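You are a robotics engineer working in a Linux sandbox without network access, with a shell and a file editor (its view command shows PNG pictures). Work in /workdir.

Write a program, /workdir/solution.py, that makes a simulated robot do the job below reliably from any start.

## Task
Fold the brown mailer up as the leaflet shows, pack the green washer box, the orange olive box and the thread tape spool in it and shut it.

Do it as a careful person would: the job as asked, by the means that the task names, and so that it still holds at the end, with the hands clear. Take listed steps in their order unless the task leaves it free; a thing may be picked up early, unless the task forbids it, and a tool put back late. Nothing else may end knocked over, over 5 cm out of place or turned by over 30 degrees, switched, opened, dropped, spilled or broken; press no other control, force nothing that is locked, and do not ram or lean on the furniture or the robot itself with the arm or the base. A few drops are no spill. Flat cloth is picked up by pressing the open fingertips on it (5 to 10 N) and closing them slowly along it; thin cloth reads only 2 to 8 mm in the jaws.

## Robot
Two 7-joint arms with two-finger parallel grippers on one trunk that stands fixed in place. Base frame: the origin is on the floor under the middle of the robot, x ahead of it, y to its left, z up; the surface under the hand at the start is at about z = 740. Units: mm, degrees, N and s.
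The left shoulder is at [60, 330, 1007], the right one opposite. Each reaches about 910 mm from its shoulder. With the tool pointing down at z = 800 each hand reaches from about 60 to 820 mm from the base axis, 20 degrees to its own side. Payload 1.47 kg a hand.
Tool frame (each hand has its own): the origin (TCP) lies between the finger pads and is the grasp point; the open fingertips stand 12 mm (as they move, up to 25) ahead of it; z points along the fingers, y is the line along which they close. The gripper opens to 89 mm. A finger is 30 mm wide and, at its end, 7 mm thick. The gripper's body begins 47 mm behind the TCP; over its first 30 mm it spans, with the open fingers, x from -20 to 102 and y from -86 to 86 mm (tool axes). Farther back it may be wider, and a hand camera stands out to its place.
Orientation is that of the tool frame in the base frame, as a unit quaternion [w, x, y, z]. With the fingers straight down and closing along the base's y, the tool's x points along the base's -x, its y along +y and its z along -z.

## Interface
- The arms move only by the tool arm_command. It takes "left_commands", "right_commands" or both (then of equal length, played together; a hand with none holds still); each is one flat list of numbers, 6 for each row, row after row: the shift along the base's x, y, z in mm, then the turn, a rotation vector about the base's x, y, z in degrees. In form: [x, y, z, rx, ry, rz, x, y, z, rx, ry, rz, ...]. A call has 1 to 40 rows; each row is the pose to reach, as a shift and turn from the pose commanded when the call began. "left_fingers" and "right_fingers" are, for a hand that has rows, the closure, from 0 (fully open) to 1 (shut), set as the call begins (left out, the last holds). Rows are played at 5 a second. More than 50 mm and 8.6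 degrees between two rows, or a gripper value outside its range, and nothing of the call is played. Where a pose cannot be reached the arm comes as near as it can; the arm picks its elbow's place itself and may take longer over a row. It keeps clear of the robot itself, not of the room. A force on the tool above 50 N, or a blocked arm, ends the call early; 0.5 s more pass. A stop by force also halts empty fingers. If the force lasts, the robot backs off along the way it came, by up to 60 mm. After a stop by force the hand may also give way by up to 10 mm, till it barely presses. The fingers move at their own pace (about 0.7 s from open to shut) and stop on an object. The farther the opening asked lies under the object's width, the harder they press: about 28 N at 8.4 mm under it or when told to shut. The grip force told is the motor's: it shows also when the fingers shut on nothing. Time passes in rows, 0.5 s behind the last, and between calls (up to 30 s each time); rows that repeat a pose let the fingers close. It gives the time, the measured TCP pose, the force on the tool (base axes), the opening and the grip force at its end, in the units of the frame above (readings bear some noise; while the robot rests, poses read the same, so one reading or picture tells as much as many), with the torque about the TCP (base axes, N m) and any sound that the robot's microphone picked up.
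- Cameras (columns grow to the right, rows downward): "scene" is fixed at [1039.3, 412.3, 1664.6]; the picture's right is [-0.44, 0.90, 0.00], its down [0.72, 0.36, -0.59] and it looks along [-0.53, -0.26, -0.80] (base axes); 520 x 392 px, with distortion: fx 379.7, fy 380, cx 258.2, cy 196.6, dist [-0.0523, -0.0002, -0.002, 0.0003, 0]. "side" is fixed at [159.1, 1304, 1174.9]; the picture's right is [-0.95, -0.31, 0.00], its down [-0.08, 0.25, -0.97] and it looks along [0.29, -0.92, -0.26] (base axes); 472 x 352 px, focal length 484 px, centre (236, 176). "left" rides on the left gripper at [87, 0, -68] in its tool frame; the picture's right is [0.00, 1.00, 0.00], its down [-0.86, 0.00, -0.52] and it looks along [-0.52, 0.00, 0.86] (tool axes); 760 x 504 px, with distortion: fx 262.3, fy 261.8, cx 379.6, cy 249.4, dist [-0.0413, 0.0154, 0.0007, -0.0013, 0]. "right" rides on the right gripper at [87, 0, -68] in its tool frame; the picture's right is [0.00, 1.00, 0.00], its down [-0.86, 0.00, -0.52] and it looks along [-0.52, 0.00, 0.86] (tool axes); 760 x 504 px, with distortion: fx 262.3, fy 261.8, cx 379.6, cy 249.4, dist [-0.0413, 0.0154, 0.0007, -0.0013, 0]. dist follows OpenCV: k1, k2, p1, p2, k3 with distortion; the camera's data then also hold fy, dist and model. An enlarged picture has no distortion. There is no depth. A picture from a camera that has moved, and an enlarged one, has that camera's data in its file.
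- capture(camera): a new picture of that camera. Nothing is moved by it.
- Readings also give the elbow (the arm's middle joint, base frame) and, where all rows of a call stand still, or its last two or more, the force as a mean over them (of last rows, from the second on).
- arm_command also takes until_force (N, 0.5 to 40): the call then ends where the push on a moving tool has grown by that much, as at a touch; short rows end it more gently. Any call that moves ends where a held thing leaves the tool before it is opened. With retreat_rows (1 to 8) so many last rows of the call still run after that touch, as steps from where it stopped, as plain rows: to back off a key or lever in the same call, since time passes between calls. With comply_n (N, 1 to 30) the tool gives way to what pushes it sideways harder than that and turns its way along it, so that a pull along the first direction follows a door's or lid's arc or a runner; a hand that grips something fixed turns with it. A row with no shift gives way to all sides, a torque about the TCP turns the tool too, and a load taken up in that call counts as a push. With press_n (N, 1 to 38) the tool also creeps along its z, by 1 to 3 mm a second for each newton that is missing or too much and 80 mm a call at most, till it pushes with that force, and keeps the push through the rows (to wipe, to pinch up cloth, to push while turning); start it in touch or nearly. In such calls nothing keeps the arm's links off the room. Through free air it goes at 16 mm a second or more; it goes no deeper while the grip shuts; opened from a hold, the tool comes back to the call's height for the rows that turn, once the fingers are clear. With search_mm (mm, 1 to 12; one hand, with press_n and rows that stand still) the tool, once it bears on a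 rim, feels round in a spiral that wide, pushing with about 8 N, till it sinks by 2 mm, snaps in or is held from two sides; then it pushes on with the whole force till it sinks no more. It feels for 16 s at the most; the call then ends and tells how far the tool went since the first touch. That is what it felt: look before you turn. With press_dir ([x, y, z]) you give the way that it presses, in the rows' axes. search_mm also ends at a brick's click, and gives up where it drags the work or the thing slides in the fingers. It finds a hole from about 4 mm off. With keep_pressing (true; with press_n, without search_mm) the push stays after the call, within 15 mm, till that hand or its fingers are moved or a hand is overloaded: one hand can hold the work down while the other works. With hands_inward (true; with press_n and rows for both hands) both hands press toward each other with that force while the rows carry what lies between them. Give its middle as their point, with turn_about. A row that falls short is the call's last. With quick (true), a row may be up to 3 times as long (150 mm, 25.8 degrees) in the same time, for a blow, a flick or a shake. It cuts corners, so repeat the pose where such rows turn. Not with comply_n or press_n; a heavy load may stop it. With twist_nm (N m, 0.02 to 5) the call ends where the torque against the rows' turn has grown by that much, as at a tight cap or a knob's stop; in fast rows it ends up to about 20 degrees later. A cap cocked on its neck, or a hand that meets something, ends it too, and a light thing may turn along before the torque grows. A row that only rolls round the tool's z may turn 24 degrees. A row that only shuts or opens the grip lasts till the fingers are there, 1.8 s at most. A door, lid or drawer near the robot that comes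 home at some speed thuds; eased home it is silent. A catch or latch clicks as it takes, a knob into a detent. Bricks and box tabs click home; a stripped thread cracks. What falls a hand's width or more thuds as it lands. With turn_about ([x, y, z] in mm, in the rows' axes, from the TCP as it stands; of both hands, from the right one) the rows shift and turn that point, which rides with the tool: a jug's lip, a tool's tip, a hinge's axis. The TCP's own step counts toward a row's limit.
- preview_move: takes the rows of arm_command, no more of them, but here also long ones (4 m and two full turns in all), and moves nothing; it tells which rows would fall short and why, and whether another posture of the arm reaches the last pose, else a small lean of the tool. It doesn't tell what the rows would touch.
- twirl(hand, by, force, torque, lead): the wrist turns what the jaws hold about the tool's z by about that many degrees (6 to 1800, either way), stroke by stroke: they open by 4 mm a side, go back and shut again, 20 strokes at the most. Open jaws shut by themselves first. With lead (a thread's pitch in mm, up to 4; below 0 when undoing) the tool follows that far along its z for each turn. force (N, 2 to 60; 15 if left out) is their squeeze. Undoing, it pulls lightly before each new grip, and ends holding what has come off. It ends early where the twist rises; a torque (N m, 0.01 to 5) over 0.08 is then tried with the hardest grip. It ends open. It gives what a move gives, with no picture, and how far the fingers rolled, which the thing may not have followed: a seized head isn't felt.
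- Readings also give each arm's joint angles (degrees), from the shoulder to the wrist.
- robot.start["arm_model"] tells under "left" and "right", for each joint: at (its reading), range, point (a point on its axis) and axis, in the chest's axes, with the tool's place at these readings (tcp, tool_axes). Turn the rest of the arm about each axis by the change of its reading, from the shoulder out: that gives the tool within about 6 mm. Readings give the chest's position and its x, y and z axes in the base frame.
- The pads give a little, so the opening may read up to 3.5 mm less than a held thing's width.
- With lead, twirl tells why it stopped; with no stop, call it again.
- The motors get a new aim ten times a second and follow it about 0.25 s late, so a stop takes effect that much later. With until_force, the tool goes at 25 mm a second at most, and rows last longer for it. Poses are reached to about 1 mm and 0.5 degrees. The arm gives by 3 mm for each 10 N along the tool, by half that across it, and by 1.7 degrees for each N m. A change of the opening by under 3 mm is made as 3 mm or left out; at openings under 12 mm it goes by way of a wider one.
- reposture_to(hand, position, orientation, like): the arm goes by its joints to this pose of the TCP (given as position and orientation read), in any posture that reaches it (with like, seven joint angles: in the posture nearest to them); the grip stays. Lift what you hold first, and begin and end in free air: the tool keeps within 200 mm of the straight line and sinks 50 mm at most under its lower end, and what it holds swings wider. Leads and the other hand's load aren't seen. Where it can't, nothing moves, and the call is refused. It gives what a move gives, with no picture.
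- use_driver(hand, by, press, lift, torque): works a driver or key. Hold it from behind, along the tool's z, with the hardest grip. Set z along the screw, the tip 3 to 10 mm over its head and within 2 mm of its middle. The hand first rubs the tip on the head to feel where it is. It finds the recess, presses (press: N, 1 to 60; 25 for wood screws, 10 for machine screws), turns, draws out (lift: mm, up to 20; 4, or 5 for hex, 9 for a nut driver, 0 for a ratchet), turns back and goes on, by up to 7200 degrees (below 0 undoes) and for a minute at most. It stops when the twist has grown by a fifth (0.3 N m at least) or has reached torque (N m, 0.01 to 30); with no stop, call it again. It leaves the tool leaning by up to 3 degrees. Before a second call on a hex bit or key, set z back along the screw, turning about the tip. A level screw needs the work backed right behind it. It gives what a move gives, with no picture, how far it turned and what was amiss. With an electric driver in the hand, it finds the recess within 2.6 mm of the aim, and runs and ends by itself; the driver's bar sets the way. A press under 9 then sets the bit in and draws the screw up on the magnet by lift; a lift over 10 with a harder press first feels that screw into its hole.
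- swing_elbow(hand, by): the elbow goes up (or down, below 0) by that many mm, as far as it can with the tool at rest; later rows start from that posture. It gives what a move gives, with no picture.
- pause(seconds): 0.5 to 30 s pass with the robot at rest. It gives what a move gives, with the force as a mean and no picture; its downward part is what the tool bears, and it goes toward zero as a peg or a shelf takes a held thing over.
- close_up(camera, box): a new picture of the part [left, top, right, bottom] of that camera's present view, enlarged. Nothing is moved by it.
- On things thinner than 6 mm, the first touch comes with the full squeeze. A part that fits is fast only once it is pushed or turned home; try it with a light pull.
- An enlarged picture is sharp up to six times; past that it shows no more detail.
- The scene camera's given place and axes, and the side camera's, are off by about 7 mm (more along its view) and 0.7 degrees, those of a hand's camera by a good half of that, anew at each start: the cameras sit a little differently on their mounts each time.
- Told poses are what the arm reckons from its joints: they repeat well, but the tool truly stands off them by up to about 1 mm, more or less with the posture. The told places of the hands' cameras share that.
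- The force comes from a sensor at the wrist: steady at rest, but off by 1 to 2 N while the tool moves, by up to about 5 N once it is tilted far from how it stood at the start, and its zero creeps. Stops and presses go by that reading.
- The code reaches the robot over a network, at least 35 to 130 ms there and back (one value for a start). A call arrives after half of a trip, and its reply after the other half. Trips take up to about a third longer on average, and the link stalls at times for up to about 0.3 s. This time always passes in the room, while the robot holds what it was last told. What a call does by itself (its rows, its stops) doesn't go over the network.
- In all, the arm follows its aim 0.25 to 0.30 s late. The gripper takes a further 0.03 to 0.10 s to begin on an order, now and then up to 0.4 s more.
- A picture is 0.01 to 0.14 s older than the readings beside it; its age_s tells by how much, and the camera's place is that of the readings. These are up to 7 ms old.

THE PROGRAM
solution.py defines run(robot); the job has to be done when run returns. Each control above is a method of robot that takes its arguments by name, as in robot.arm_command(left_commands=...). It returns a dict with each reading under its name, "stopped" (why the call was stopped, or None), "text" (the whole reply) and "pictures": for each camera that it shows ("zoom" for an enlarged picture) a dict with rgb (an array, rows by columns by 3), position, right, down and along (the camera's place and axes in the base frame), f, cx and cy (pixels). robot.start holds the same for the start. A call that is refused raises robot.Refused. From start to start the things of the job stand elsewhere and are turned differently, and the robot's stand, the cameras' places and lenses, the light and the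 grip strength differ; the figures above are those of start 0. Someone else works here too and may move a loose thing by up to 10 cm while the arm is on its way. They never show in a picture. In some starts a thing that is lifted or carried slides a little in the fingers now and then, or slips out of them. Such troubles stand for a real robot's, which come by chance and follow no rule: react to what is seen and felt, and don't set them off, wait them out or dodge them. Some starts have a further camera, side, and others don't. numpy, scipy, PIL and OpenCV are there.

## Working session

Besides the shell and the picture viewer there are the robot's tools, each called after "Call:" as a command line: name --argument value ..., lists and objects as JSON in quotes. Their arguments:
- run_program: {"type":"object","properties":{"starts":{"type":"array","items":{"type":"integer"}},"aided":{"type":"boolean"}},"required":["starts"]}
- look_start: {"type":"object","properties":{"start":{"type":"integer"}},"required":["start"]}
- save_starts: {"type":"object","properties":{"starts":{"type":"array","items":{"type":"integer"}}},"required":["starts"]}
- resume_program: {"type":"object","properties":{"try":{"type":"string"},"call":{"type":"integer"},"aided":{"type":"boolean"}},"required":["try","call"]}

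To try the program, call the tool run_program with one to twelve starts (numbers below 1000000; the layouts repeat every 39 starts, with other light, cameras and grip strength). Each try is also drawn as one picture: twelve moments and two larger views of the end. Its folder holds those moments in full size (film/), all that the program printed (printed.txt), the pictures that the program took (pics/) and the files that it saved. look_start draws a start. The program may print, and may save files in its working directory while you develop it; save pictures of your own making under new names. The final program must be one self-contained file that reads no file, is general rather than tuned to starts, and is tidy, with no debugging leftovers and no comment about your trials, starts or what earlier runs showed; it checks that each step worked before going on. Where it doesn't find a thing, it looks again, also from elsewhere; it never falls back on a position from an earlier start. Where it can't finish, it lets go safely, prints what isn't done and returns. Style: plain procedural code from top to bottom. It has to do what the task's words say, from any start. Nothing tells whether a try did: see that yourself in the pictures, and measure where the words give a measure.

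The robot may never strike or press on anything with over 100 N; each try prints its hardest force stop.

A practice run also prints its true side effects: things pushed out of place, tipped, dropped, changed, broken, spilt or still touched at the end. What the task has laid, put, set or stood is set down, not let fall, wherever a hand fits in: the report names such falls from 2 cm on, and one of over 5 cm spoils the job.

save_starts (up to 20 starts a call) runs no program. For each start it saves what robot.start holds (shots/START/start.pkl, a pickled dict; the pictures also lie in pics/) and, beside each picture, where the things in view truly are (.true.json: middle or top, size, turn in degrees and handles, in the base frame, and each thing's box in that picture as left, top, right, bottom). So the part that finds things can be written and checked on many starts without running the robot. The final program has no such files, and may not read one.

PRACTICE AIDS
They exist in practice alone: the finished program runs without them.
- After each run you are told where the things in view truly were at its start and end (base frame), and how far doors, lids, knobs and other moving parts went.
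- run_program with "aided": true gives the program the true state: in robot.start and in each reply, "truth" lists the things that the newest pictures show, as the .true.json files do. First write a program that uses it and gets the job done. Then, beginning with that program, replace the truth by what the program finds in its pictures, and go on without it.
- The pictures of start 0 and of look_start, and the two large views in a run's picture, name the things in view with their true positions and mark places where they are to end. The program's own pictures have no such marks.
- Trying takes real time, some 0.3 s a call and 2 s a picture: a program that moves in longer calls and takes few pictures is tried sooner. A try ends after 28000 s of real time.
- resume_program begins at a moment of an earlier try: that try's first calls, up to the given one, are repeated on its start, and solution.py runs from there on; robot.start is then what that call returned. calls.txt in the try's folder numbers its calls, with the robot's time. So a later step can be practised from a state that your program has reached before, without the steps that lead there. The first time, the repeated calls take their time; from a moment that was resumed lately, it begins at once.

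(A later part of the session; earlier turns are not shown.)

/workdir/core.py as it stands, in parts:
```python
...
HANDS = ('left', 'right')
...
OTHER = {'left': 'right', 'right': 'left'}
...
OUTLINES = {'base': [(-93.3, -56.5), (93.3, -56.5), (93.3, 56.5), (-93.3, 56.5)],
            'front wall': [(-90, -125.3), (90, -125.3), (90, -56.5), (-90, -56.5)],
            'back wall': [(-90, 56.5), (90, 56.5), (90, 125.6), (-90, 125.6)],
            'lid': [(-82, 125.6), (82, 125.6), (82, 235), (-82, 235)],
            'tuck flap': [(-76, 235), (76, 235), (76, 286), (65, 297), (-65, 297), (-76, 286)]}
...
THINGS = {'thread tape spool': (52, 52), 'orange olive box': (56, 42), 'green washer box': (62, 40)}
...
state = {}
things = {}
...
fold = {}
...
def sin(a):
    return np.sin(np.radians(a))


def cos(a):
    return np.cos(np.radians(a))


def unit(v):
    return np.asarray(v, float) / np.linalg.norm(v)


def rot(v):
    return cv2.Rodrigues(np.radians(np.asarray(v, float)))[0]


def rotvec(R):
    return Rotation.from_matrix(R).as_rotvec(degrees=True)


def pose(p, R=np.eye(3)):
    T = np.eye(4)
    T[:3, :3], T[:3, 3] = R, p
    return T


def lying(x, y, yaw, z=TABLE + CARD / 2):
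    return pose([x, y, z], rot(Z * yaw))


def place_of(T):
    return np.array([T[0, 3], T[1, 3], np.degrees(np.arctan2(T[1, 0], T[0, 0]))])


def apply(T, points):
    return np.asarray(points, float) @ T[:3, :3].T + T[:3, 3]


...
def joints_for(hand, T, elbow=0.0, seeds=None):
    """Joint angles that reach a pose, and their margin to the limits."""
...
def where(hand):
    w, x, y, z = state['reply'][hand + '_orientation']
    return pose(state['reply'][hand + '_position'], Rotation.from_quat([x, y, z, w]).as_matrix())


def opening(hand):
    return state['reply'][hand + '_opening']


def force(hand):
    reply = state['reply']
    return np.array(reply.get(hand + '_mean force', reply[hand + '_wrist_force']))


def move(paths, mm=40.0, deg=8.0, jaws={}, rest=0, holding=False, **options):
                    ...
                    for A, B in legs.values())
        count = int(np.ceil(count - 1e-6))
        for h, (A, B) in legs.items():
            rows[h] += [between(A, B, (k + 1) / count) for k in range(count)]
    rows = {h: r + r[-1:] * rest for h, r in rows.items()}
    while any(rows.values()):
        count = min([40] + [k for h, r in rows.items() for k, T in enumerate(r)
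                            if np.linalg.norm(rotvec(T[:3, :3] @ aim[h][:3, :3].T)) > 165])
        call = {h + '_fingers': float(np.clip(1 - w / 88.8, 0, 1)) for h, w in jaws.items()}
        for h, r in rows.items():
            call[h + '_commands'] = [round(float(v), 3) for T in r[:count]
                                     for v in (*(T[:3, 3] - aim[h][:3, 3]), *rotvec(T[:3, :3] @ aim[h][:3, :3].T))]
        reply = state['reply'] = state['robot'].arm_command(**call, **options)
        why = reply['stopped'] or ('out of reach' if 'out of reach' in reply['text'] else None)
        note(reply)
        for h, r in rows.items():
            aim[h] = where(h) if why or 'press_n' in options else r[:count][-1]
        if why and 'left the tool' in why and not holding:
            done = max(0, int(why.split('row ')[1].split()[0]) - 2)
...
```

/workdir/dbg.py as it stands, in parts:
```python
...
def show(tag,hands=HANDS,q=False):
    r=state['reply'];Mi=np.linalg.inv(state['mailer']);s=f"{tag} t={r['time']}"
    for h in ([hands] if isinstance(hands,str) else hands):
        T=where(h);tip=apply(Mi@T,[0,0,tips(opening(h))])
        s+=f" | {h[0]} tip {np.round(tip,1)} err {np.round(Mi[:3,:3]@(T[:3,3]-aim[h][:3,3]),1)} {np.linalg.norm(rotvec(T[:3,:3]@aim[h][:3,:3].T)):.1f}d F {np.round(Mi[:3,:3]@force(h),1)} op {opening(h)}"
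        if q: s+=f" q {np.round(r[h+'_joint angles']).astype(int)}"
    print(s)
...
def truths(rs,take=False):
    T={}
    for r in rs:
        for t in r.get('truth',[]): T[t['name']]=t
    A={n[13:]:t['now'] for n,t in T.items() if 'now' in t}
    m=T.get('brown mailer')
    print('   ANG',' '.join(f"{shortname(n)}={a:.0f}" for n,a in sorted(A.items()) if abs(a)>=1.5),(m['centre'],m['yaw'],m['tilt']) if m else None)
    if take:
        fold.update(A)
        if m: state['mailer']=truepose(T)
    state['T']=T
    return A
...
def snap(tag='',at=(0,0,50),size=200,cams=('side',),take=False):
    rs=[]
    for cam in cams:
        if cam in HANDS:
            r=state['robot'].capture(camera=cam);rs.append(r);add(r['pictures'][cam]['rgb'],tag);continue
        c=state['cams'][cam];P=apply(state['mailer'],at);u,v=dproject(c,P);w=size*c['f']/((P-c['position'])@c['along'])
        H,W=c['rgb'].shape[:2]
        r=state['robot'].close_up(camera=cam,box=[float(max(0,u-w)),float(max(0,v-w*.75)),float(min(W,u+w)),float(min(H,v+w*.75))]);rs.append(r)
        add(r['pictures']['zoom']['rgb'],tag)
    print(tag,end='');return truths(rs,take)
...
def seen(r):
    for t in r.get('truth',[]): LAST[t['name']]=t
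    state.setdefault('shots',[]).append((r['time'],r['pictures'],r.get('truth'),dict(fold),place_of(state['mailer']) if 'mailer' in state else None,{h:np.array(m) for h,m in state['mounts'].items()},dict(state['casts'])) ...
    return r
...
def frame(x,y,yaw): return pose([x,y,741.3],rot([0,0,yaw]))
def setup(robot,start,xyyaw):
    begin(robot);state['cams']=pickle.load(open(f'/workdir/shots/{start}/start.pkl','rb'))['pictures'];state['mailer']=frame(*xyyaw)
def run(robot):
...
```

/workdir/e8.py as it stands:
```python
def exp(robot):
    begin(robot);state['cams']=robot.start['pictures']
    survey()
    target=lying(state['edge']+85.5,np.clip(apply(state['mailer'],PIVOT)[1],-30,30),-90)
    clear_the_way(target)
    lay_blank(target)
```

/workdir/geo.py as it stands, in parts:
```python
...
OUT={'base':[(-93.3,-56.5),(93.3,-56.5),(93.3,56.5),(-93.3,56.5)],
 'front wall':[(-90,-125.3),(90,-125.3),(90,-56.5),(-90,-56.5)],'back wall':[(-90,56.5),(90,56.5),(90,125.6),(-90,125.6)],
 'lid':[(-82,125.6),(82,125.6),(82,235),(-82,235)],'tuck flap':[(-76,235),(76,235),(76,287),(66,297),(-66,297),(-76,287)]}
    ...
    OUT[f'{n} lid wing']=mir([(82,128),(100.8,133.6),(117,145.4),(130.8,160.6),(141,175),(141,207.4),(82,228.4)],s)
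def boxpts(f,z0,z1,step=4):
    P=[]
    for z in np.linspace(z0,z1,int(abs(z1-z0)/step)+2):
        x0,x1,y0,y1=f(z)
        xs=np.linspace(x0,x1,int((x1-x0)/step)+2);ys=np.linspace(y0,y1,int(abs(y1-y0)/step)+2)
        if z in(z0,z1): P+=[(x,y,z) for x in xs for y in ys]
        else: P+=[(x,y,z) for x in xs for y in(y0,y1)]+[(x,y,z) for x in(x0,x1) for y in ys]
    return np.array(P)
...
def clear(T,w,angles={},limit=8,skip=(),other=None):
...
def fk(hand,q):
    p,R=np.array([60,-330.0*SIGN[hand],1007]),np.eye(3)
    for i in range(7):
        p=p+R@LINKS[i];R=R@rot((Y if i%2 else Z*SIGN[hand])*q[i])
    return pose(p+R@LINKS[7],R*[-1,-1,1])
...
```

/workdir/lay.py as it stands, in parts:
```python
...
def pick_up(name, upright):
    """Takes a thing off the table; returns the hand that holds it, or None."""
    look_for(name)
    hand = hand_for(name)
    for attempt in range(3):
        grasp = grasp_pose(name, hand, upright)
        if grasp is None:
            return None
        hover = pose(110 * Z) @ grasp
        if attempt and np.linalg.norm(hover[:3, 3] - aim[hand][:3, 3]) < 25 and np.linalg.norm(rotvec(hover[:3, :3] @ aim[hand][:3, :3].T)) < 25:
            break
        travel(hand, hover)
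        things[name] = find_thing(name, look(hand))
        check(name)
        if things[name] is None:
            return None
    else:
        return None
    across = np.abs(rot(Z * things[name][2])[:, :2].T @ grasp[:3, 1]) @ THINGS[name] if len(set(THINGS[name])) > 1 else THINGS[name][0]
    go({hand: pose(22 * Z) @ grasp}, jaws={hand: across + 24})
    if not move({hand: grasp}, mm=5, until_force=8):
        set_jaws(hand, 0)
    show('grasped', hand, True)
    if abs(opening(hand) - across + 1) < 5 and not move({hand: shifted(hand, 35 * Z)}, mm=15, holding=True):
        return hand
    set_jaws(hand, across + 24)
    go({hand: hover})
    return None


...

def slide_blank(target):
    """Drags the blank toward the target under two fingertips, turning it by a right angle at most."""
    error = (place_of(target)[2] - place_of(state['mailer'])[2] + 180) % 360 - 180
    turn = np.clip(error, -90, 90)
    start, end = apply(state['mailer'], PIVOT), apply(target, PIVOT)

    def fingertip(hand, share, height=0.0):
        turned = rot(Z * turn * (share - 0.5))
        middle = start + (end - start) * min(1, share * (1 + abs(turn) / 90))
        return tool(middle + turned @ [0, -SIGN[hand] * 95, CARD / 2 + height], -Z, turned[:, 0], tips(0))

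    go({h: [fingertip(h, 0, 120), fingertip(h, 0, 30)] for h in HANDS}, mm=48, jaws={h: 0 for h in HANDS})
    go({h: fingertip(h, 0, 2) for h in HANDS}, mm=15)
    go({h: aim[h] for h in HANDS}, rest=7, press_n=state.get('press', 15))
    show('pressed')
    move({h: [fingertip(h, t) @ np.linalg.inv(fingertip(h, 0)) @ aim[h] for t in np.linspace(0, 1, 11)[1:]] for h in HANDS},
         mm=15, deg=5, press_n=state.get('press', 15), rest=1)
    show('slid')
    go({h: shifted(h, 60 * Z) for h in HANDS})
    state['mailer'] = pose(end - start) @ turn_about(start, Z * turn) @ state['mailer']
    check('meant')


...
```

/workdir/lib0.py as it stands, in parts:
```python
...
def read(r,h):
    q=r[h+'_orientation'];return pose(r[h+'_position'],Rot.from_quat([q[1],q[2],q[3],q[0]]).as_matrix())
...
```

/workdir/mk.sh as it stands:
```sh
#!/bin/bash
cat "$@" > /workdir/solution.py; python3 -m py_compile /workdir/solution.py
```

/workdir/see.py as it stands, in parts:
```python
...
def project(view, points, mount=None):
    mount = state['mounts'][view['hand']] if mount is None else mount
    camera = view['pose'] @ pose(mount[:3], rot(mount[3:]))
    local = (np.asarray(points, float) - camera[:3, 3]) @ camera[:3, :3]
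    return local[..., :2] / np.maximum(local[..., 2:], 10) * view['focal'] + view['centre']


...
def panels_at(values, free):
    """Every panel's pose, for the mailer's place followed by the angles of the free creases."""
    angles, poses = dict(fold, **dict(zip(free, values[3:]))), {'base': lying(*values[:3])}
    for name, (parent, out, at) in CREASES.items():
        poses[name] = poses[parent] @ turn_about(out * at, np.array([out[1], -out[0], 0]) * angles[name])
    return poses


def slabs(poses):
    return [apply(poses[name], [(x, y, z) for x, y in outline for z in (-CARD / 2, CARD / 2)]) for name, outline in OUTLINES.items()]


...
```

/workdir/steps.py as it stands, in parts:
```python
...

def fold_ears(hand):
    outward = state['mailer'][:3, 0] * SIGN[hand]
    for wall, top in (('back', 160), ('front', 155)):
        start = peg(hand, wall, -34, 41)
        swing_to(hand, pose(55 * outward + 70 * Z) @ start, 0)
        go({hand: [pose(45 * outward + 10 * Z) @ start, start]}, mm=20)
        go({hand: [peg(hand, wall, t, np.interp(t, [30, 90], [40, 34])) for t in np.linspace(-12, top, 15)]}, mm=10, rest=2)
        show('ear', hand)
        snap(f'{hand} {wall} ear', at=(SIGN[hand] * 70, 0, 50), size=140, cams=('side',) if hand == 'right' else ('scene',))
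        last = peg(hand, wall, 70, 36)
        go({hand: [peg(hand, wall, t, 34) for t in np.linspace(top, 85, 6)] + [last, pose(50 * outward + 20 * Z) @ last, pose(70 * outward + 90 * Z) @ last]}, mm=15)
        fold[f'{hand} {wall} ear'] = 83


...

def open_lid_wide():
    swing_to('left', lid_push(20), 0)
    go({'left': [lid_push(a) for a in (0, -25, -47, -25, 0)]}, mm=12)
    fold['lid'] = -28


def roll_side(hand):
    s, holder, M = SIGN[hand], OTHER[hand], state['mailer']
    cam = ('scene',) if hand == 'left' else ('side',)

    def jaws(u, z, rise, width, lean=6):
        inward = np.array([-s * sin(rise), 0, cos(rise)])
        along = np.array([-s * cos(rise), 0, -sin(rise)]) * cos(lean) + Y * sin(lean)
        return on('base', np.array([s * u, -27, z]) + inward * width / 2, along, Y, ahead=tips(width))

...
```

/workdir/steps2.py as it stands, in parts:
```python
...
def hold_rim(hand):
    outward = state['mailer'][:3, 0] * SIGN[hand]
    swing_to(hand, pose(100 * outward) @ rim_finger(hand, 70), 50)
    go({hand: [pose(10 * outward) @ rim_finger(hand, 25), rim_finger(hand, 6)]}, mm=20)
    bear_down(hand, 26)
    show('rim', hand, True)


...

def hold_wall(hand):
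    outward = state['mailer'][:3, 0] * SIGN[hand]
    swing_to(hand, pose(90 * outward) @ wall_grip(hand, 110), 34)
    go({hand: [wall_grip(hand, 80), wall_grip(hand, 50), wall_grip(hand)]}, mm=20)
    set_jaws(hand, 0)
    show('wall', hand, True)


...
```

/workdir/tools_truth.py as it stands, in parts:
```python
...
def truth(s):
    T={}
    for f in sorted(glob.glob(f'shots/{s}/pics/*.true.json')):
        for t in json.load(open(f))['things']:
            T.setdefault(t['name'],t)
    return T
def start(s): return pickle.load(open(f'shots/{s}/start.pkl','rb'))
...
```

```bash
cd /workdir; sed -i "s/append((r\['time'\],r\['pictures'\]/append((state['reply']['time'],r['pictures']/" dbg.py
cat > fake.py <<'E'
# kinematic stand-in: python3 fake.py START [-c]   (world follows the program's belief)
import sys,os,inspect,time
from tools_truth import truth,start
exec(compile(open('solution.py').read(),'solution.py','exec'))
src=open('geo.py').read();exec(src[src.index('def boxpts'):]);OUT=OUTLINES
class Fake:
    class Refused(Exception): pass
    def __init__(s,n,coll):
        s.start=start(n);s.T=truth(n);s.r={k:v for k,v in s.start.items() if k!='pictures'};s.t=0;s.coll=coll;s.calls=0;s.pics=0
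        s.q={h:np.array(s.r[h+'_joint angles']) for h in HANDS};s.P={};s.w={h:88.8 for h in HANDS};s.said={}
        for h in HANDS:
            w,x,y,z=s.r[h+'_orientation'];s.P[h]=pose(s.r[h+'_position'],Rotation.from_quat([x,y,z,w]).as_matrix())
        s.edge={0:380,1:430,7:430,8:330,9:330,10:280,11:430,14:430,15:430,16:330,20:330,24:330,25:330,26:330,28:280,29:430,30:280,31:430,32:330,33:330,34:280,36:330,37:430,38:430}.get(n,380)+2
    def who(s): return [f.function for f in inspect.stack(0) if f.filename=='solution.py' and f.function not in('move','go','run','exp','<listcomp>')]
    def say(s,key,text):
        k=('<'.join(s.who()[:3]),key)
        if k not in s.said: print('  ##',k[0],text)
        s.said[k]=1
    def reply(s,stopped=None):
        s.calls+=1
        for h in HANDS:
            x,y,z,w=Rotation.from_matrix(s.P[h][:3,:3]).as_quat()
            s.r.update({h+'_position':s.P[h][:3,3].tolist(),h+'_orientation':[w,x,y,z],h+'_opening':s.w[h],h+'_joint angles':s.q[h]})
        s.r.update(time=round(s.t,1),stopped=stopped,text='',heard='click, click');return dict(s.r)
    def hit(s,h,T,limit,tag):
        if s.coll and 'mailer' in state:
            o=OTHER[h];c=clear(T,round(s.w[h]/4)*4,limit=limit,other=(s.P[o],round(s.w[o]/4)*4) if np.linalg.norm(s.P[o][:3,3]-T[:3,3])<330 else None)
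            for part in __import__('re').findall(r'\S+\|[^:]+:-?\d+',c):
                if tag=='swing' or not part.startswith('finger') or 'OTHER' in part: s.say((h,tag,part.split(':')[0]),f'{h} {tag} {part}')
    def arm_command(s,**k):
        n=0;P0=dict(s.P);who=s.who();stop=None
        for h in HANDS:
            if h+'_fingers' in k:
                assert h+'_commands' in k
                s.w[h]=(1-k[h+'_fingers'])*88.8
                if s.w[h]<1:
                    s.w[h]=0 if set(who[:3])&{'slide_blank','fold_ears','open_lid_wide','nudge'} else 9.3 if set(who)&{'roll_side','hold_wall'} else 3
                    if 'pick_up' in who: s.w[h]=[f.frame.f_locals['across'] for f in inspect.stack(0) if f.function=='pick_up'][0]-1
        rows={h:np.reshape(k[h+'_commands'],(-1,6)) for h in HANDS if h+'_commands' in k};n=len(list(rows.values())[0]);assert n<=40 and all(len(r)==n for r in rows.values())
        if 'until_force' in k and who[0] in('bear_down',): n=min(n,5);stop='touch'
        for i in range(n):
            for h,r in rows.items():
                T=pose(P0[h][:3,3]+r[i,:3],rot(r[i,3:])@P0[h][:3,:3])
                assert np.linalg.norm(T[:3,3]-s.P[h][:3,3])<=50 and np.linalg.norm(rotvec(T[:3,:3]@s.P[h][:3,:3].T))<=8.6
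                if np.abs(T-s.P[h]).max()>1e-3:
                    q,m=joints_for(h,T,0,[s.q[h]])
                    if m<8 or np.abs(q-s.q[h]).max()>30 or q[3]<35: s.say((h,'ik'),f'{h} IK margin {m:.0f} q {np.round(q).astype(int)} jump {np.abs(q-s.q[h]).max():.0f}')
                    s.q[h]=q;s.P[h]=T;s.hit(h,T,3,'row')
        for h in HANDS: s.r[h+'_wrist_force']=[0,0,22. if who[0]=='bear_down' and k.get(h+'_commands',[0]*3)[2]<0 and not stop else 0]
        s.t+=n*.2+.6;return s.reply(stop)
    def reposture_to(s,hand,position,orientation,like):
        w,x,y,z=orientation;T=pose(position,Rotation.from_quat([x,y,z,w]).as_matrix());q,m=joints_for(hand,T,0,[like])
        if m<8 or q[3]<35: s.say((hand,'ik'),f'{hand} swing IK margin {m:.0f} q {np.round(q).astype(int)}')
        if np.abs(q-s.q[hand]).max()>170: s.say((hand,'big'),f'{hand} big swing {np.round(s.q[hand]).astype(int)} -> {np.round(q).astype(int)}')
        for t in np.linspace(0,1,14): s.hit(hand,fk(hand,s.q[hand]+(q-s.q[hand])*t),18,'swing')
        s.t+=1+np.abs(q-s.q[hand]).max()/35;s.q[hand]=q;s.P[hand]=T;return s.reply()
    def pause(s,seconds): s.t+=seconds;return s.reply()
    def close_up(s,camera,box): return {'pictures':{'zoom':{'rgb':np.zeros((30,40,3),np.uint8)}}}
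    def capture(s,camera):
        s.pics+=1
        if camera not in HANDS: return {'pictures':{camera:s.start['pictures'][camera]}}
        C=s.P[camera]@pose([87,0,-68],np.column_stack([[0,1,0],unit([-.857,0,-.516]),unit([-.516,0,.857])]))
        p=dict(position=C[:3,3],right=C[:3,0],down=C[:3,1],along=C[:3,2],f=262.3,cx=379.6,cy=249.4)
        v={'hand':camera,'pose':C,'focal':262.3,'centre':[379.6,249.4]};im=np.full((504,760,3),(150,138,128),np.uint8)
        def fill(P,col):
            P=np.array(P,float)
            if ((P-C[:3,3])@C[:3,2]).min()>10: cv2.fillConvexPoly(im,cv2.convexHull(np.int32(project(v,P,np.zeros(6))*16)),col,cv2.LINE_AA,4)
        for x in range(s.edge,1000,100):
            for y in range(-600,700,100): fill([(x+a,y+b,740) for a in(0,101) for b in(0,101)],(170,170,170))
        m=s.T['brown mailer'];pl=place_of(state['mailer']) if 'mailer' in state else [*m['centre'][:2],m['yaw']]
        for b in slabs(panels_at(pl,())): fill(b,(170,142,107))
        for n,col in zip(THINGS,((40,50,110),(200,90,40),(40,120,60))):
            t=things.get(n);t=[*s.T[n]['centre'][:2],s.T[n]['yaw']] if t is None else t;l,w=THINGS[n]
            sh=[(26*cos(a),26*sin(a)) for a in range(0,360,15)] if l==w else [(a*l/2,b*w/2) for a in(-1,1) for b in(-1,1)]
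            fill(apply(lying(*t,740),[(x,y,z) for x,y in sh for z in(0,16)]),col)
            if l==w: fill(apply(lying(*t,740),[(x,y,16) for x,y in sh]),(230,230,230))
        cast=state['casts'].get(camera,np.zeros(3));g=np.exp([cast[0]/2-cast[1]/3,cast[1]/6,-cast[0]/2-cast[1]/3])
        p['rgb']=np.uint8(np.clip(im*g,0,255));return {'pictures':{camera:p}}
os.makedirs('/tmp/fk',exist_ok=True)
for n in [int(a) for a in sys.argv[1:] if a.isdigit()]:
    print('==== start',n);state.clear();things.clear();fold.clear();os.chdir('/workdir');F=Fake(n,'-c' in sys.argv);os.chdir('/tmp/fk')
    if '-q' in sys.argv: show=snap=lambda *a,**k:None
    _p=print;print=lambda *a,**k:None if a and isinstance(a[0],str) and a[0].startswith('\n\n\n') else _p(*a,**k)
    run(F);print=_p;print('time',round(F.t),'calls',F.calls,'pictures',F.pics)
E
./mk.sh core.py see.py lay.py dbg.py e8.py; export OMP_NUM_THREADS=1; time python3 fake.py 7 28 14 -q
```

```text
==== start 7
  ## swing_to<survey right big swing [  46  -16   -8  117   -2   78 -141] -> [ 21 -17   0 135 -19  34  34]
  ## swing_to<survey left big swing [  33  -34  -17  128   -9   85 -160] -> [ 21 -17   0 135 -19  34  34]
@ survey t=13.1 match 1.00 [ 558.2   92.8 -105.7] edge 432.0 mounts [[-1.2, -0.1, 2.3, 0.0, 0.1, -0.2], [-2.0, -1.8, 2.2, 0.0, -0.0, -0.3]] | t [ 637 -366  -16] | o [700 379  72] | g [807 294  96]
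@ green washer box t=17.7 | g [806 295  96]
@ green washer box t=30.5 | g [690 490  98]
@ mailer t=34.8 match 1.00 [ 558.5   93.5 -105.5]
@ meant t=43.8 [517.5  30.  -90. ]
@ mailer t=45.6 match 1.00 [518.2  30.8 -89.7]
time 46 calls 24 pictures 10
==== start 28
@ survey t=10.1 match 0.98 [545.2 219.9 129.1] edge 281.0 mounts [[0.1, 2.9, 0.8, 0.3, -0.1, -0.2], [-3.8, -0.3, -3.5, 0.0, 0.6, 0.1]] | t [ 585 -233   52] | o [499 411 116] | g [326 438  80]
@ orange olive box t=13.5 | o [497 411 116]
@ orange olive box t=25.3 | o [475 489 116]
@ mailer t=29.4 match 1.00 [545.4 219.8 129.2]
@ meant t=42.0 [ 386.7   72.6 -140.8]
@ mailer t=44.2 match 1.00 [ 387.5   73.  -140.8]
@ meant t=55.2 [366.5  30.  -90. ]
@ mailer t=57.2 match 0.96 [367.3  30.2 -90. ]
time 57 calls 30 pictures 12
==== start 14
  ## swing_to<survey left big swing [  39  -17  -15  121   -4   75 -154] -> [ 21 -17   0 135 -19  34  34]
  ## swing_to<survey right big swing [  80  -33  -48  123  -24   81 -138] -> [ 21 -17   0 135 -19  34  34]
@ survey t=12.8 match 1.00 [ 555.8  -43.1 -109.4] edge 432.0 mounts [[4.4, -2.4, -2.0, -0.0, -0.6, 0.4], [0.6, -0.8, 1.1, -0.1, 0.0, 0.4]] | t [ 662 -296   42] | o [764 119 136] | g [513 219  58]
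@ thread tape spool t=16.6 | t [ 662 -297   40]
@ thread tape spool t=28.2 | t [ 681 -331   34]
@ green washer box t=31.7 | g [514 215  58]
@ green washer box t=43.7 | g [586 279  58]
@ orange olive box t=47.1 | o [764 116 136]
@ orange olive box t=59.5 | o [705 263 136]
@ mailer t=68.4 match 1.00 [ 556.5  -43.2 -109.8]
@ meant t=77.4 [517.5 -30.  -90. ]
@ mailer t=79.2 match 1.00 [518.4 -30.1 -90.4]
time 79 calls 48 pictures 14
real	0m22.206s
user	0m21.665s
sys	0m0.670s
```

Call:
run_program --starts '[7,28,14]' --aided true

```text
start 7: the program ran to its end; ended at 83 s after 50 calls; force stops 0; side effects: none; picture: runs/033_start7/film.png
truly, at the start (base frame, mm): brown mailer middle [558.0, 92.0, 741.0], turned -106.0 degrees; green washer box middle [809.0, 293.0, 748.0], turned 95.0 degrees; brown mailer inside top [562.0, 91.0, 743.0], turned -106.0 degrees; orange olive box middle [702.0, 380.0, 748.0], turned -108.0 degrees; thread tape spool middle [635.0, -369.0, 748.0], turned 66.0 degrees; brown mailer right front ear middle [440.0, 6.0, 741.0], turned to -0.0 degrees (shut 90.0, open 0.0); brown mailer right inner wall middle [502.0, -104.0, 741.0], turned to 0.0 degrees (shut 90.0, open 0.0); brown mailer right wall top middle [512.0, -68.0, 741.0], turned to 0.0 degrees (shut 90.0, open 0.0); brown mailer right outer wall middle [523.0, -31.0, 741.0], turned to -0.0 degrees (shut 90.0, open 0.0); brown mailer left front ear middle [503.0, 227.0, 741.0], turned to -0.0 degrees (shut 90.0, open 0.0); brown mailer front wall middle [470.0, 117.0, 741.0], turned to 0.0 degrees (shut 90.0, open 0.0); brown mailer right back ear middle [612.0, -43.0, 741.0], turned to 0.0 degrees (shut 90.0, open 0.0); brown mailer left outer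 wall middle [593.0, 215.0, 741.0], turned to -0.0 degrees (shut 90.0, open 0.0); brown mailer left wall top middle [603.0, 251.0, 741.0], turned to 0.0 degrees (shut 90.0, open 0.0); brown mailer left inner wall middle [613.0, 287.0, 741.0], turned to 0.0 degrees (shut 90.0, open 0.0); brown mailer back wall middle [645.0, 67.0, 741.0], turned to -0.0 degrees (shut 90.0, open 0.0)
truly, at the end (base frame, mm): brown mailer middle [523.0, 35.0, 741.0], turned -92.0 degrees; green washer box middle [687.0, 492.0, 748.0], turned 95.0 degrees; brown mailer inside top [527.0, 35.0, 743.0], turned -92.0 degrees; orange olive box middle [702.0, 380.0, 748.0], turned -108.0 degrees; thread tape spool middle [635.0, -369.0, 748.0], turned 66.0 degrees; brown mailer right inner wall middle [516.0, -168.0, 742.0], turned to 0.0 degrees (shut 90.0, open 0.0); brown mailer left outer wall middle [527.0, 163.0, 742.0], turned to 0.0 degrees (shut 90.0, open 0.0); brown mailer left wall top middle [528.0, 200.0, 742.0], turned to 0.0 degrees (shut 90.0, open 0.0); brown mailer right wall top middle [517.0, -131.0, 742.0], turned to 0.2 degrees (shut 90.0, open 0.0); brown mailer left inner wall middle [529.0, 238.0, 742.0], turned to 0.0 degrees (shut 90.0, open 0.0); brown mailer left front ear middle [437.0, 153.0, 742.0], turned to 0.0 degrees (shut 90.0, open 0.0); brown mailer right outer wall middle [518.0, -93.0, 742.0], turned to 0.0 degrees (shut 90.0, open 0.0); brown mailer left back ear middle [616.0, 147.0, 742.0], turned to 0.1 degrees (shut 90.0, open 0.0); brown mailer right back ear middle [608.0, -83.0, 742.0], turned to 0.0 degrees (shut 90.0, open 0.0); brown mailer right front ear middle [429.0, -77.0, 742.0], turned to 0.0 degrees (shut 90.0, open 0.0); brown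 mailer front wall middle [432.0, 38.0, 742.0], turned to 0.1 degrees (shut 90.0, open 0.0)
truly, parts that move: brown mailer right front ear turns from 90 (shut) to 0 (open) degrees: -0 at the start, -0 to -0 on the way, 0 at the end; brown mailer right inner wall turns from 90 (shut) to 0 (open) degrees: 0 at the start, 0 to 0 on the way, 0 at the end; brown mailer right wall top turns from 90 (shut) to 0 (open) degrees: 0 at the start, 0 to 0.2 on the way, 0.2 at the end; brown mailer right outer wall turns from 90 (shut) to 0 (open) degrees: -0 at the start, -0 to -0 on the way, 0 at the end; brown mailer left front ear turns from 90 (shut) to 0 (open) degrees: -0 at the start, -0 to -0 on the way, 0 at the end; brown mailer front wall turns from 90 (shut) to 0 (open) degrees: 0 at the start, 0 to 0.1 on the way, 0.1 at the end; brown mailer right back ear turns from 90 (shut) to 0 (open) degrees: 0 at the start, 0 to 0 on the way, 0 at the end; brown mailer left outer wall turns from 90 (shut) to 0 (open) degrees: -0 at the start, -0 to 0.1 on the way, 0 at the end

start 28: the program ran to its end; ended at 109 s after 68 calls; force stops 1, the hardest at 50 N; side effects: spares mailer is still touched; spares mailer back is still touched; spares mailer right back ear is still touched; spares mailer left side is still touched; picture: runs/033_start28/film.png
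truly, at the start (base frame, mm): brown mailer middle [545.0, 220.0, 741.0], turned 129.0 degrees; green washer box middle [326.0, 439.0, 748.0], turned -103.0 degrees; brown mailer inside top [542.0, 218.0, 743.0], turned 129.0 degrees; orange olive box middle [500.0, 411.0, 748.0], turned -65.0 degrees; thread tape spool middle [585.0, -235.0, 748.0], turned 35.0 degrees; brown mailer right inner wall middle [418.0, 378.0, 741.0], turned to 0.0 degrees (shut 90.0, open 0.0); brown mailer right wall top middle [441.0, 349.0, 741.0], turned to 0.0 degrees (shut 90.0, open 0.0); brown mailer right outer wall middle [465.0, 320.0, 741.0], turned to -0.0 degrees (shut 90.0, open 0.0); brown mailer right back ear middle [403.0, 253.0, 741.0], turned to 0.0 degrees (shut 90.0, open 0.0); brown mailer right front ear middle [543.0, 366.0, 741.0], turned to -0.0 degrees (shut 90.0, open 0.0); brown mailer tuck flap middle [338.0, 53.0, 741.0], turned to -0.0 degrees (shut 90.0, open 0.0); brown mailer lid middle [405.0, 107.0, 741.0], turned to -0.0 degrees (shut 90.0, open 0.0); brown mailer left lid wing middle [473.0, 23.0, 741.0], turned to 0.0 degrees (shut 90.0, open 0.0); brown mailer right lid wing middle [337.0, 190.0, 741.0], turned to 0.0 degrees (shut 90.0, open 0.0); brown mailer back wall middle [474.0, 163.0, 741.0], turned to -0.0 degrees (shut 90.0, open 0.0); brown mailer left back ear middle [548.0, 74.0, 741.0], turned to 0.0 degrees (shut 90.0, open 0.0)
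truly, at the end (base frame, mm): brown mailer middle [386.0, 63.0, 741.0], turned -124.0 degrees; green washer box middle [326.0, 439.0, 748.0], turned -103.0 degrees; brown mailer inside top [390.0, 61.0, 743.0], turned -124.0 degrees; orange olive box middle [478.0, 490.0, 748.0], turned -66.0 degrees; thread tape spool middle [585.0, -235.0, 748.0], turned 35.0 degrees; brown mailer right back ear middle [397.0, -83.0, 741.0], turned to 0.0 degrees (shut 90.0, open 0.0); brown mailer left outer wall middle [458.0, 169.0, 742.0], turned to 0.1 degrees (shut 90.0, open 0.0); brown mailer left back ear middle [525.0, 108.0, 742.0], turned to 0.9 degrees (shut 90.0, open 0.0); brown mailer left wall top middle [479.0, 201.0, 742.0], turned to 0.0 degrees (shut 90.0, open 0.0); brown mailer right outer wall middle [315.0, -43.0, 742.0], turned to 0.1 degrees (shut 90.0, open 0.0); brown mailer back wall middle [462.0, 12.0, 741.0], turned to 0.0 degrees (shut 90.0, open 0.0); brown mailer right lid wing middle [476.0, -127.0, 742.0], turned to 0.9 degrees (shut 90.0, open 0.0); brown mailer right wall top middle [294.0, -75.0, 742.0], turned to -0.1 degrees (shut 90.0, open 0.0); brown mailer left front ear middle [376.0, 208.0, 742.0], turned to 0.5 degrees (shut 90.0, open 0.0); brown mailer left inner wall middle [500.0, 231.0, 742.0], turned to -0.0 degrees (shut 90.0, open 0.0); brown mailer lid middle [536.0, -38.0, 742.0], turned to 0.0 degrees (shut 90.0, open 0.0)
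truly, parts that move: brown mailer right inner wall turns from 90 (shut) to 0 (open) degrees: 0 at the start, 0 to 0 on the way, 0 at the end; brown mailer right wall top turns from 90 (shut) to 0 (open) degrees: 0 at the start, -0.1 to 0 on the way, -0.1 at the end; brown mailer right outer wall turns from 90 (shut) to 0 (open) degrees: -0 at the start, -0 to 0.1 on the way, 0.1 at the end; brown mailer right back ear turns from 90 (shut) to 0 (open) degrees: 0 at the start, 0 to 0.9 on the way, 0 at the end; brown mailer right front ear turns from 90 (shut) to 0 (open) degrees: -0 at the start, -0 to 0.2 on the way, 0.2 at the end; brown mailer tuck flap turns from 90 (shut) to 0 (open) degrees: -0 at the start, -0 to 0.5 on the way, 0.5 at the end; brown mailer lid turns from 90 (shut) to 0 (open) degrees: -0 at the start, -0 to 0.1 on the way, 0 at the end; brown mailer left lid wing turns from 90 (shut) to 0 (open) degrees: 0 at the start, 0 to 1.3 on the way, 1.1 at the end

start 14: the program ran to its end; ended at 142 s after 94 calls; force stops 0; side effects: none; picture: runs/033_start14/film.png
truly, at the start (base frame, mm): brown mailer middle [555.0, -43.0, 741.0], turned -109.0 degrees; green washer box middle [510.0, 220.0, 748.0], turned 59.0 degrees; brown mailer inside top [559.0, -44.0, 743.0], turned -109.0 degrees; orange olive box middle [762.0, 121.0, 748.0], turned 136.0 degrees; thread tape spool middle [663.0, -297.0, 748.0], turned -171.0 degrees; brown mailer right inner wall middle [489.0, -235.0, 741.0], turned to 0.0 degrees (shut 90.0, open 0.0); brown mailer right front ear middle [433.0, -123.0, 741.0], turned to -0.0 degrees (shut 90.0, open 0.0); brown mailer right wall top middle [501.0, -200.0, 741.0], turned to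 0.0 degrees (shut 90.0, open 0.0); brown mailer right outer wall middle [514.0, -164.0, 741.0], turned to -0.0 degrees (shut 90.0, open 0.0); brown mailer left front ear middle [507.0, 95.0, 741.0], turned to -0.0 degrees (shut 90.0, open 0.0); brown mailer right back ear middle [603.0, -181.0, 741.0], turned to 0.0 degrees (shut 90.0, open 0.0); brown mailer left wall top middle [609.0, 114.0, 741.0], turned to 0.0 degrees (shut 90.0, open 0.0); brown mailer left inner wall middle [621.0, 149.0, 741.0], turned to 0.0 degrees (shut 90.0, open 0.0); brown mailer left outer wall middle [596.0, 78.0, 741.0], turned to -0.0 degrees (shut 90.0, open 0.0); brown mailer front wall middle [469.0, -14.0, 741.0], turned to 0.0 degrees (shut 90.0, open 0.0); brown mailer back wall middle [641.0, -73.0, 741.0], turned to -0.0 degrees (shut 90.0, open 0.0)
truly, at the end (base frame, mm): brown mailer middle [521.0, -30.0, 742.0], turned -90.0 degrees; green washer box middle [581.0, 274.0, 748.0], turned 57.0 degrees; brown mailer inside top [525.0, -30.0, 743.0], turned -90.0 degrees; orange olive box middle [705.0, 267.0, 748.0], turned 134.0 degrees; thread tape spool middle [663.0, -330.0, 748.0], turned -170.0 degrees; brown mailer left inner wall middle [520.0, 173.0, 742.0], turned to 0.0 degrees (shut 90.0, open 0.0); brown mailer right wall top middle [521.0, -196.0, 742.0], turned to 0.0 degrees (shut 90.0, open 0.0); brown mailer right outer wall middle [521.0, -158.0, 742.0], turned to 0.0 degrees (shut 90.0, open 0.0); brown mailer left wall top middle [520.0, 135.0, 742.0], turned to 0.0 degrees (shut 90.0, open 0.0); brown mailer right inner wall middle [521.0, -233.0, 742.0], turned to 0.0 degrees (shut 90.0, open 0.0); brown mailer left outer wall middle [521.0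, 98.0, 742.0], turned to 0.0 degrees (shut 90.0, open 0.0); brown mailer right front ear middle [432.0, -146.0, 742.0], turned to 0.0 degrees (shut 90.0, open 0.0); brown mailer right back ear middle [611.0, -145.0, 742.0], turned to 0.0 degrees (shut 90.0, open 0.0); brown mailer left front ear middle [431.0, 84.0, 742.0], turned to 0.0 degrees (shut 90.0, open 0.0); brown mailer left back ear middle [610.0, 85.0, 742.0], turned to 0.1 degrees (shut 90.0, open 0.0); brown mailer front wall middle [430.0, -31.0, 742.0], turned to 0.1 degrees (shut 90.0, open 0.0)
truly, parts that move: brown mailer right inner wall turns from 90 (shut) to 0 (open) degrees: 0 at the start, 0 to 0 on the way, 0 at the end; brown mailer right front ear turns from 90 (shut) to 0 (open) degrees: -0 at the start, -0 to -0 on the way, 0 at the end; brown mailer right wall top turns from 90 (shut) to 0 (open) degrees: 0 at the start, 0 to 0 on the way, 0 at the end; brown mailer right outer wall turns from 90 (shut) to 0 (open) degrees: -0 at the start, -0 to 0.1 on the way, 0 at the end; brown mailer left front ear turns from 90 (shut) to 0 (open) degrees: -0 at the start, -0 to -0 on the way, 0 at the end; brown mailer right back ear turns from 90 (shut) to 0 (open) degrees: 0 at the start, 0 to 0 on the way, 0 at the end; brown mailer left wall top turns from 90 (shut) to 0 (open) degrees: 0 at the start, 0 to 0 on the way, 0 at the end; brown mailer left inner wall turns from 90 (shut) to 0 (open) degrees: 0 at the start, 0 to 0 on the way, 0 at the end
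```

```bash
cd /workdir; cat > last.sh <<'E'
#!/bin/bash
# last.sh [run number] : prints the logs of that run
n=${1:-$(ls /workdir/runs | tail -1 | cut -d_ -f1)}
for d in /workdir/runs/${n}_start${2:-*}; do echo "== $d"; grep -v '^$' $d/printed.txt | sed 's/ [LR]\(baea\|frea\|ouwa\|inwa\|wato\)=\(89\|90\|91\)\b//g' | ( [ -n "$Q" ] && cat || sed 's/ q \[[^]]*\]//g' ) | sed 's/  */ /g; s/\[ /[/g; s/ \]/]/g' | grep -E "${G:-.}" | cut -c1-${W:-230}; [ -f $d/sheet.png ] && cp $d/sheet.png /workdir/v/sheet.png; done; true
E
W=300 ./last.sh
```

```text
== /workdir/runs/033_start14
@ survey t=10.4 match 0.99 [554.8 -44.1 -109.] ERR [-0.2 -1.1 -0.2] edge 431.0 mounts [[-1.2, -3.3, 0.4, -0.0, -0.2, -0.0], [3.4, -0.0, -1.3, -0.5, -0.1, 0.1]] | t [663 -298 0] ERR [0. -1.] -0 | o [762 118 134] ERR [0. -3.] -2 | g [510 219 58] ERR [0. -1.] -1
@ thread tape spool t=19.2 | t [663 -299 22] ERR [0. -2.] 0
grasped t=24.3 | r tip [205.5 185.5 2.8] err [-0.1 0.1 -0.2] 0.3d F [-0.3 -0.4 0.2] op 51.7
set down t=29.6 | r tip [235. 195.3 3.] err [0. 0. 0.] 0.0d F [0. -0.1 0.3] op 51.7
@ thread tape spool t=32.9 | t [663 -332 -4] ERR [0. -2.] -0
@ green washer box t=36.7 | g [510 218 58] ERR [0. -2.] -1
grasped t=41.5 | l tip [-233. -127.9 6.6] err [0.1 0. -0.1] 0.3d F [-0.5 -0.3 -0.] op 62.0
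set down t=47.1 | l tip [-308.5 -77.5 6.4] err [0. 0. 0.] 0.0d F [-0.2 0.2 -0.2] op 62.0
@ green washer box t=50.1 | g [581 272 58] ERR [0. -2.] 1
@ orange olive box t=53.9 | o [761 120 134] ERR [-1. -1.] -2
grasped t=59.4 | l tip [-222.4 141.6 6.6] err [-0. 0.4 0.5] 0.1d F [-0.4 -0.3 0.3] op 42.0
set down t=65.8 | l tip [-343.3 40.8 6.3] err [0. 0. 0.] 0.0d F [-0.4 -0. -0.1] op 42.0
@ orange olive box t=68.8 | o [704 267 134] ERR [-1. 0.] 0
@ mailer t=77.3 match 0.99 [554.6 -44.2 -109.] ERR [-0.4 -1.2 -0.2]
pressed t=84.1 | l tip [-93.6 41.2 1.1] err [0. 0. 0.] 0.0d F [-1.6 -5.8 12.5] op 0.0 | r tip [93.1 71.6 1.2] err [0. 0. 0.] 0.0d F [3.1 -4.1 13.1] op 0.0
slid t=87.0 | l tip [-104.4 -25.4 0.9] err [0. 0. 0.] 0.0d F [-2.8 5. 14.7] op 0.0 | r tip [65.7 59.6 1.5] err [0. 0. 0.] 0.0d F [6.8 -2.9 16.9] op 0.0
@ meant t=88.0 [516.5 -30. -90.]
@ mailer t=90.6 match 0.98 [531.9 -33.1 -97.2] ERR [-5.5 -1.1 0.2]
pressed t=97.3 | l tip [-95.4 43.5 0.9] err [0. 0. 0.] 0.0d F [-3.3 -4.2 15.4] op 0.0 | r tip [93. 59.9 1.3] err [0. 0. 0.] 0.0d F [3.4 -5. 15.1] op 0.0
slid t=100.1 | l tip [-99.4 21.4 0.7] err [0. 0. 0.] 0.0d F [-0.3 5.9 15.1] op 0.0 | r tip [87.5 60. 1.1] err [0. 0. 0.] 0.0d F [7. 0.9 15.9] op 0.0
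@ meant t=101.2 [516.5 -30. -90.]
@ mailer t=103.8 match 0.99 [524.3 -32.2 -92.1] ERR [-1.7 -0. 0.4]
pressed t=110.5 | l tip [-96.6 46.7 0.6] err [0. 0. 0.] 0.0d F [-3.5 -4.5 15.3] op 0.0 | r tip [90.3 52.5 1.2] err [0. 0. 0.] 0.0d F [2.4 -6. 15.1] op 0.0
slid t=113.4 | l tip [-97.9 42. 0.7] err [0. 0. 0.] 0.0d F [0.8 6.3 14.] op 0.0 | r tip [88.9 52.7 1.4] err [0. 0. 0.] 0.0d F [5. 0.7 15.3] op 0.0
@ meant t=114.4 [516.5 -30. -90.]
@ mailer t=116.4 match 0.98 [522.3 -31.4 -90.7] ERR [-2.1 0.6 0.6]
pressed t=122.2 | l tip [-97.4 47.8 1.2] err [0. 0. 0.] 0.0d F [-2.9 -4. 15.2] op 0.0 | r tip [91.7 51.1 1.2] err [0. 0. 0.] 0.0d F [2.4 -6.1 15.3] op 0.0
slid t=125.1 | l tip [-97.4 46.8 0.9] err [0. 0. 0.] 0.0d F [0.2 4.3 14.5] op 0.0 | r tip [91.5 51.2 1.2] err [0. 0. 0.] 0.0d F [3.6 1.6 14.2] op 0.0
@ meant t=126.3 [516.5 -30. -90.]
@ mailer t=128.2 match 0.98 [522.2 -31.8 -90.3] ERR [-2. 0.8 0.5]
pressed t=134.8 | l tip [-96.8 48.4 1.] err [0. 0. 0.] 0.0d F [-2.7 -5.3 15.5] op 0.0 | r tip [94.1 49.8 1.4] err [0. 0. 0.] 0.0d F [2.2 -6.2 14.9] op 0.0
slid t=137.6 | l tip [-96.8 48.3 0.9] err [0. 0. 0.] 0.0d F [1.1 5.3 13.1] op 0.0 | r tip [94. 49.9 1.3] err [0. 0. 0.] 0.0d F [3.2 1.2 14.2] op 0.0
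@ meant t=139.4 [516.5 -30. -90.]
@ mailer t=142.0 match 0.98 [520.6 -31.6 -90.] ERR [-2.4 0.6 0.7]
== /workdir/runs/033_start28
@ survey t=8.8 match 0.97 [544.6 220.2 129.] ERR [-0.6 -0.2 0.1] edge 281.0 mounts [[-2.4, 3.3, -2.0, 0.2, -0.0, -0.0], [-0.8, 0.7, -7.8, 0.0, -0.2, -0.2]] | t [585 -234 8] ERR [0. 1.] -0 | o [499 412 114] ERR [-1. 1.] -1 | g None
@ orange olive box t=19.2 | o [499 412 114] ERR [-1. 1.] -1
grasped t=24.5 | l tip [177.8 -85.3 5.] err [0. 0. -0.1] 0.2d F [0.1 0. 0.1] op 56.1
set down t=30.1 | l tip [251.8 -115.9 5.1] err [0. 0. 0.] 0.0d F [-0.3 -0.2 0.9] op 56.1
@ orange olive box t=33.2 | o [477 491 114] ERR [-1. 1.] 0
@ mailer t=55.6 match 0.96 [544.4 220.2 129.] ERR [-0.8 -0.2 0.1]
pressed t=63.3 | l tip [9.3 -40.2 0.5] err [0. 0. 0.] 0.0d F [4.2 3.3 13.4] op 0.0 | r tip [-10.3 148.3 0.1] err [0. 0. 0.] 0.0d F [-1.6 5.5 12.9] op 0.0
slid t=69.2 | l tip [21.4 221.4 0.6] err [0. 0. 0.] 0.0d F [0.6 -7.4 13.5] op 0.0 | r tip [-165. 205.9 0.3] err [0. 0. 0.] 0.0d F [-0.7 5.2 12.6] op 0.0
@ meant t=70.3 [386.9 72.7 -141.]
@ mailer t=73.4 match 0.81 [431.7 124.6 178.6] ERR [-30.3 -33.2 33.4]
pressed t=80.1 | l tip [-61. -13.8 0.6] err [0. 0. 0.] 0.0d F [4.8 -2.5 14.6] op 0.0 | r tip [66.4 121.8 0.4] err [0. 0. 0.] 0.0d F [3.4 3.5 14.7] op 0.0
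slid t=85.1 | l tip [71.8 32.4 0.5] err [0. 0. 0.] 0.0d F [-4.3 -6.4 14.9] op 0.0 | r tip [-58.5 162.6 0.1] err [0. 0. 0.] 0.0d F [5.2 5.7 14.1] op 0.0
@ meant t=86.2 [366.5 31.4 -91.4]
@ mailer t=88.6 match 0.81 [401.4 89.9 -151.4] ERR [-34. -49.3 43.4]
pressed t=96.4 | l tip [-76.7 4.7 0.8] err [0. 0. 0.] 0.0d F [2. -6.6 14.6] op 0.0 | r tip [81.2 103.5 0.6] err [0. 0. 0.] 0.0d F [5.4 1.5 14.8] op 0.0
slid t=101.3 | l tip [12.7 -27.3 0.5] err [0. 0. 0.] 0.0d F [-7.3 -3.1 14.5] op 0.0 | r tip [8.4 156.7 0.5] err [0. 0. 0.] 0.0d F [7.6 0.4 15.] op 0.0
@ meant t=102.4 [366.5 30. -90.]
@ mailer t=104.5 match 0.78 [385.7 63.2 -123.9] ERR [-38.1 -70. 48.5]
 !! ['stops so far: 1, the hardest at 50 N', 'stopped in row 2 (left hand): the force on the tool passed its limit at 50 N (the readings are from after the stop); the commanded pose is now the mea']
FAILED a move was cut short: stopped in row 2 (left hand): the force on the tool passed its limit at 50 N (the readings are from after the stop); the commanded pose is now the measured one
end t=108.8 | l tip [-86.3 22.4 1.1] err [0. 0. 0.] 0.0d F [-0.1 -0.6 1.3] op 0.0 | r tip [90.2 82.8 0.9] err [0. 0. 0.] 0.0d F [-0.6 -0.3 0.5] op 0.0
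failed ANG ([386.0, 63.0, 741.0], -124.0, 0)
== /workdir/runs/033_start7
@ survey t=10.7 match 0.97 [558. 92.5 -105.5] ERR [0.4 0.7 0.4] edge 433.0 mounts [[1.8, -0.8, -0.8, -0.1, 0.2, -0.1], [-1.6, -2.1, 2.5, -0.0, 0.2, -0.5]] | t [639 -367 20] ERR [4. 2.] -0 | o [700 381 72] ERR [-2. 1.] 0 | g [809 296 94] ERR [0. 3.] -1
@ green washer box t=21.8 | g [810 294 94] ERR [1. 1.] -1
grasped t=27.6 | l tip [-261.2 187.6 9.9] err [0.1 -0.4 0.3] 0.1d F [0.3 -0.7 0.4] op 62.1
set down t=34.5 | l tip [-419.2 16.4 10.] err [0. 0. 0.] 0.0d F [0.1 -0.2 0.2] op 62.1
@ green washer box t=37.6 | g [688 492 94] ERR [1. 0.] -1
@ mailer t=42.6 match 0.96 [558. 92.4 -105.5] ERR [0.4 0.6 0.4]
pressed t=49.7 | l tip [-94.2 43.9 0.7] err [0. 0. 0.] 0.0d F [-0.9 -4.2 13.] op 0.0 | r tip [93.3 69. 1.1] err [0. 0. 0.] 0.0d F [4.9 -3.8 12.8] op 0.0
slid t=52.5 | l tip [-36.6 1. 0.8] err [0. 0. 0.] 0.0d F [-5.8 4.8 14.3] op 0.0 | r tip [136. 69.1 1.1] err [0. 0. 0.] 0.0d F [-1.4 -5.5 16.3] op 0.0
@ meant t=53.6 [518.5 30. -90.]
@ mailer t=56.5 match 0.96 [532.4 51.4 -95.9] ERR [-4.4 -5.8 -2.6]
pressed t=63.5 | l tip [-92. 43.9 0.8] err [0. 0. 0.] 0.0d F [-3.2 -5.7 14.8] op 0.0 | r tip [100.6 60.9 0.9] err [0. 0. 0.] 0.0d F [3.3 -4.4 15.] op 0.0
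slid t=66.4 | l tip [-76.1 29. 0.9] err [0. 0. 0.] 0.0d F [-5.3 5.5 12.3] op 0.0 | r tip [110.8 59.8 0.9] err [0. 0. 0.] 0.0d F [-4.2 -1.2 15.2] op 0.0
@ meant t=68.3 [518.5 30. -90.]
@ mailer t=70.2 match 0.97 [525.9 39.2 -92.9] ERR [-5.7 -7.8 -3.2]
pressed t=76.6 | l tip [-91.2 46.1 1.] err [0. 0. 0.] 0.0d F [-2.2 -4.4 14.9] op 0.0 | r tip [101.4 55.5 1.2] err [0. 0. 0.] 0.0d F [3.4 -5.1 15.2] op 0.0
slid t=79.6 | l tip [-88. 41.2 0.6] err [0. 0. 0.] 0.0d F [-6.1 3.7 16.5] op 0.0 | r tip [102.6 56.1 1.2] err [0. 0. 0.] 0.0d F [-2.5 -1. 15.1] op 0.0
@ meant t=80.8 [518.5 30. -90.]
@ mailer t=82.6 match 0.97 [523.1 35.3 -91.5] ERR [-6.1 -8.1 -3.1]
```

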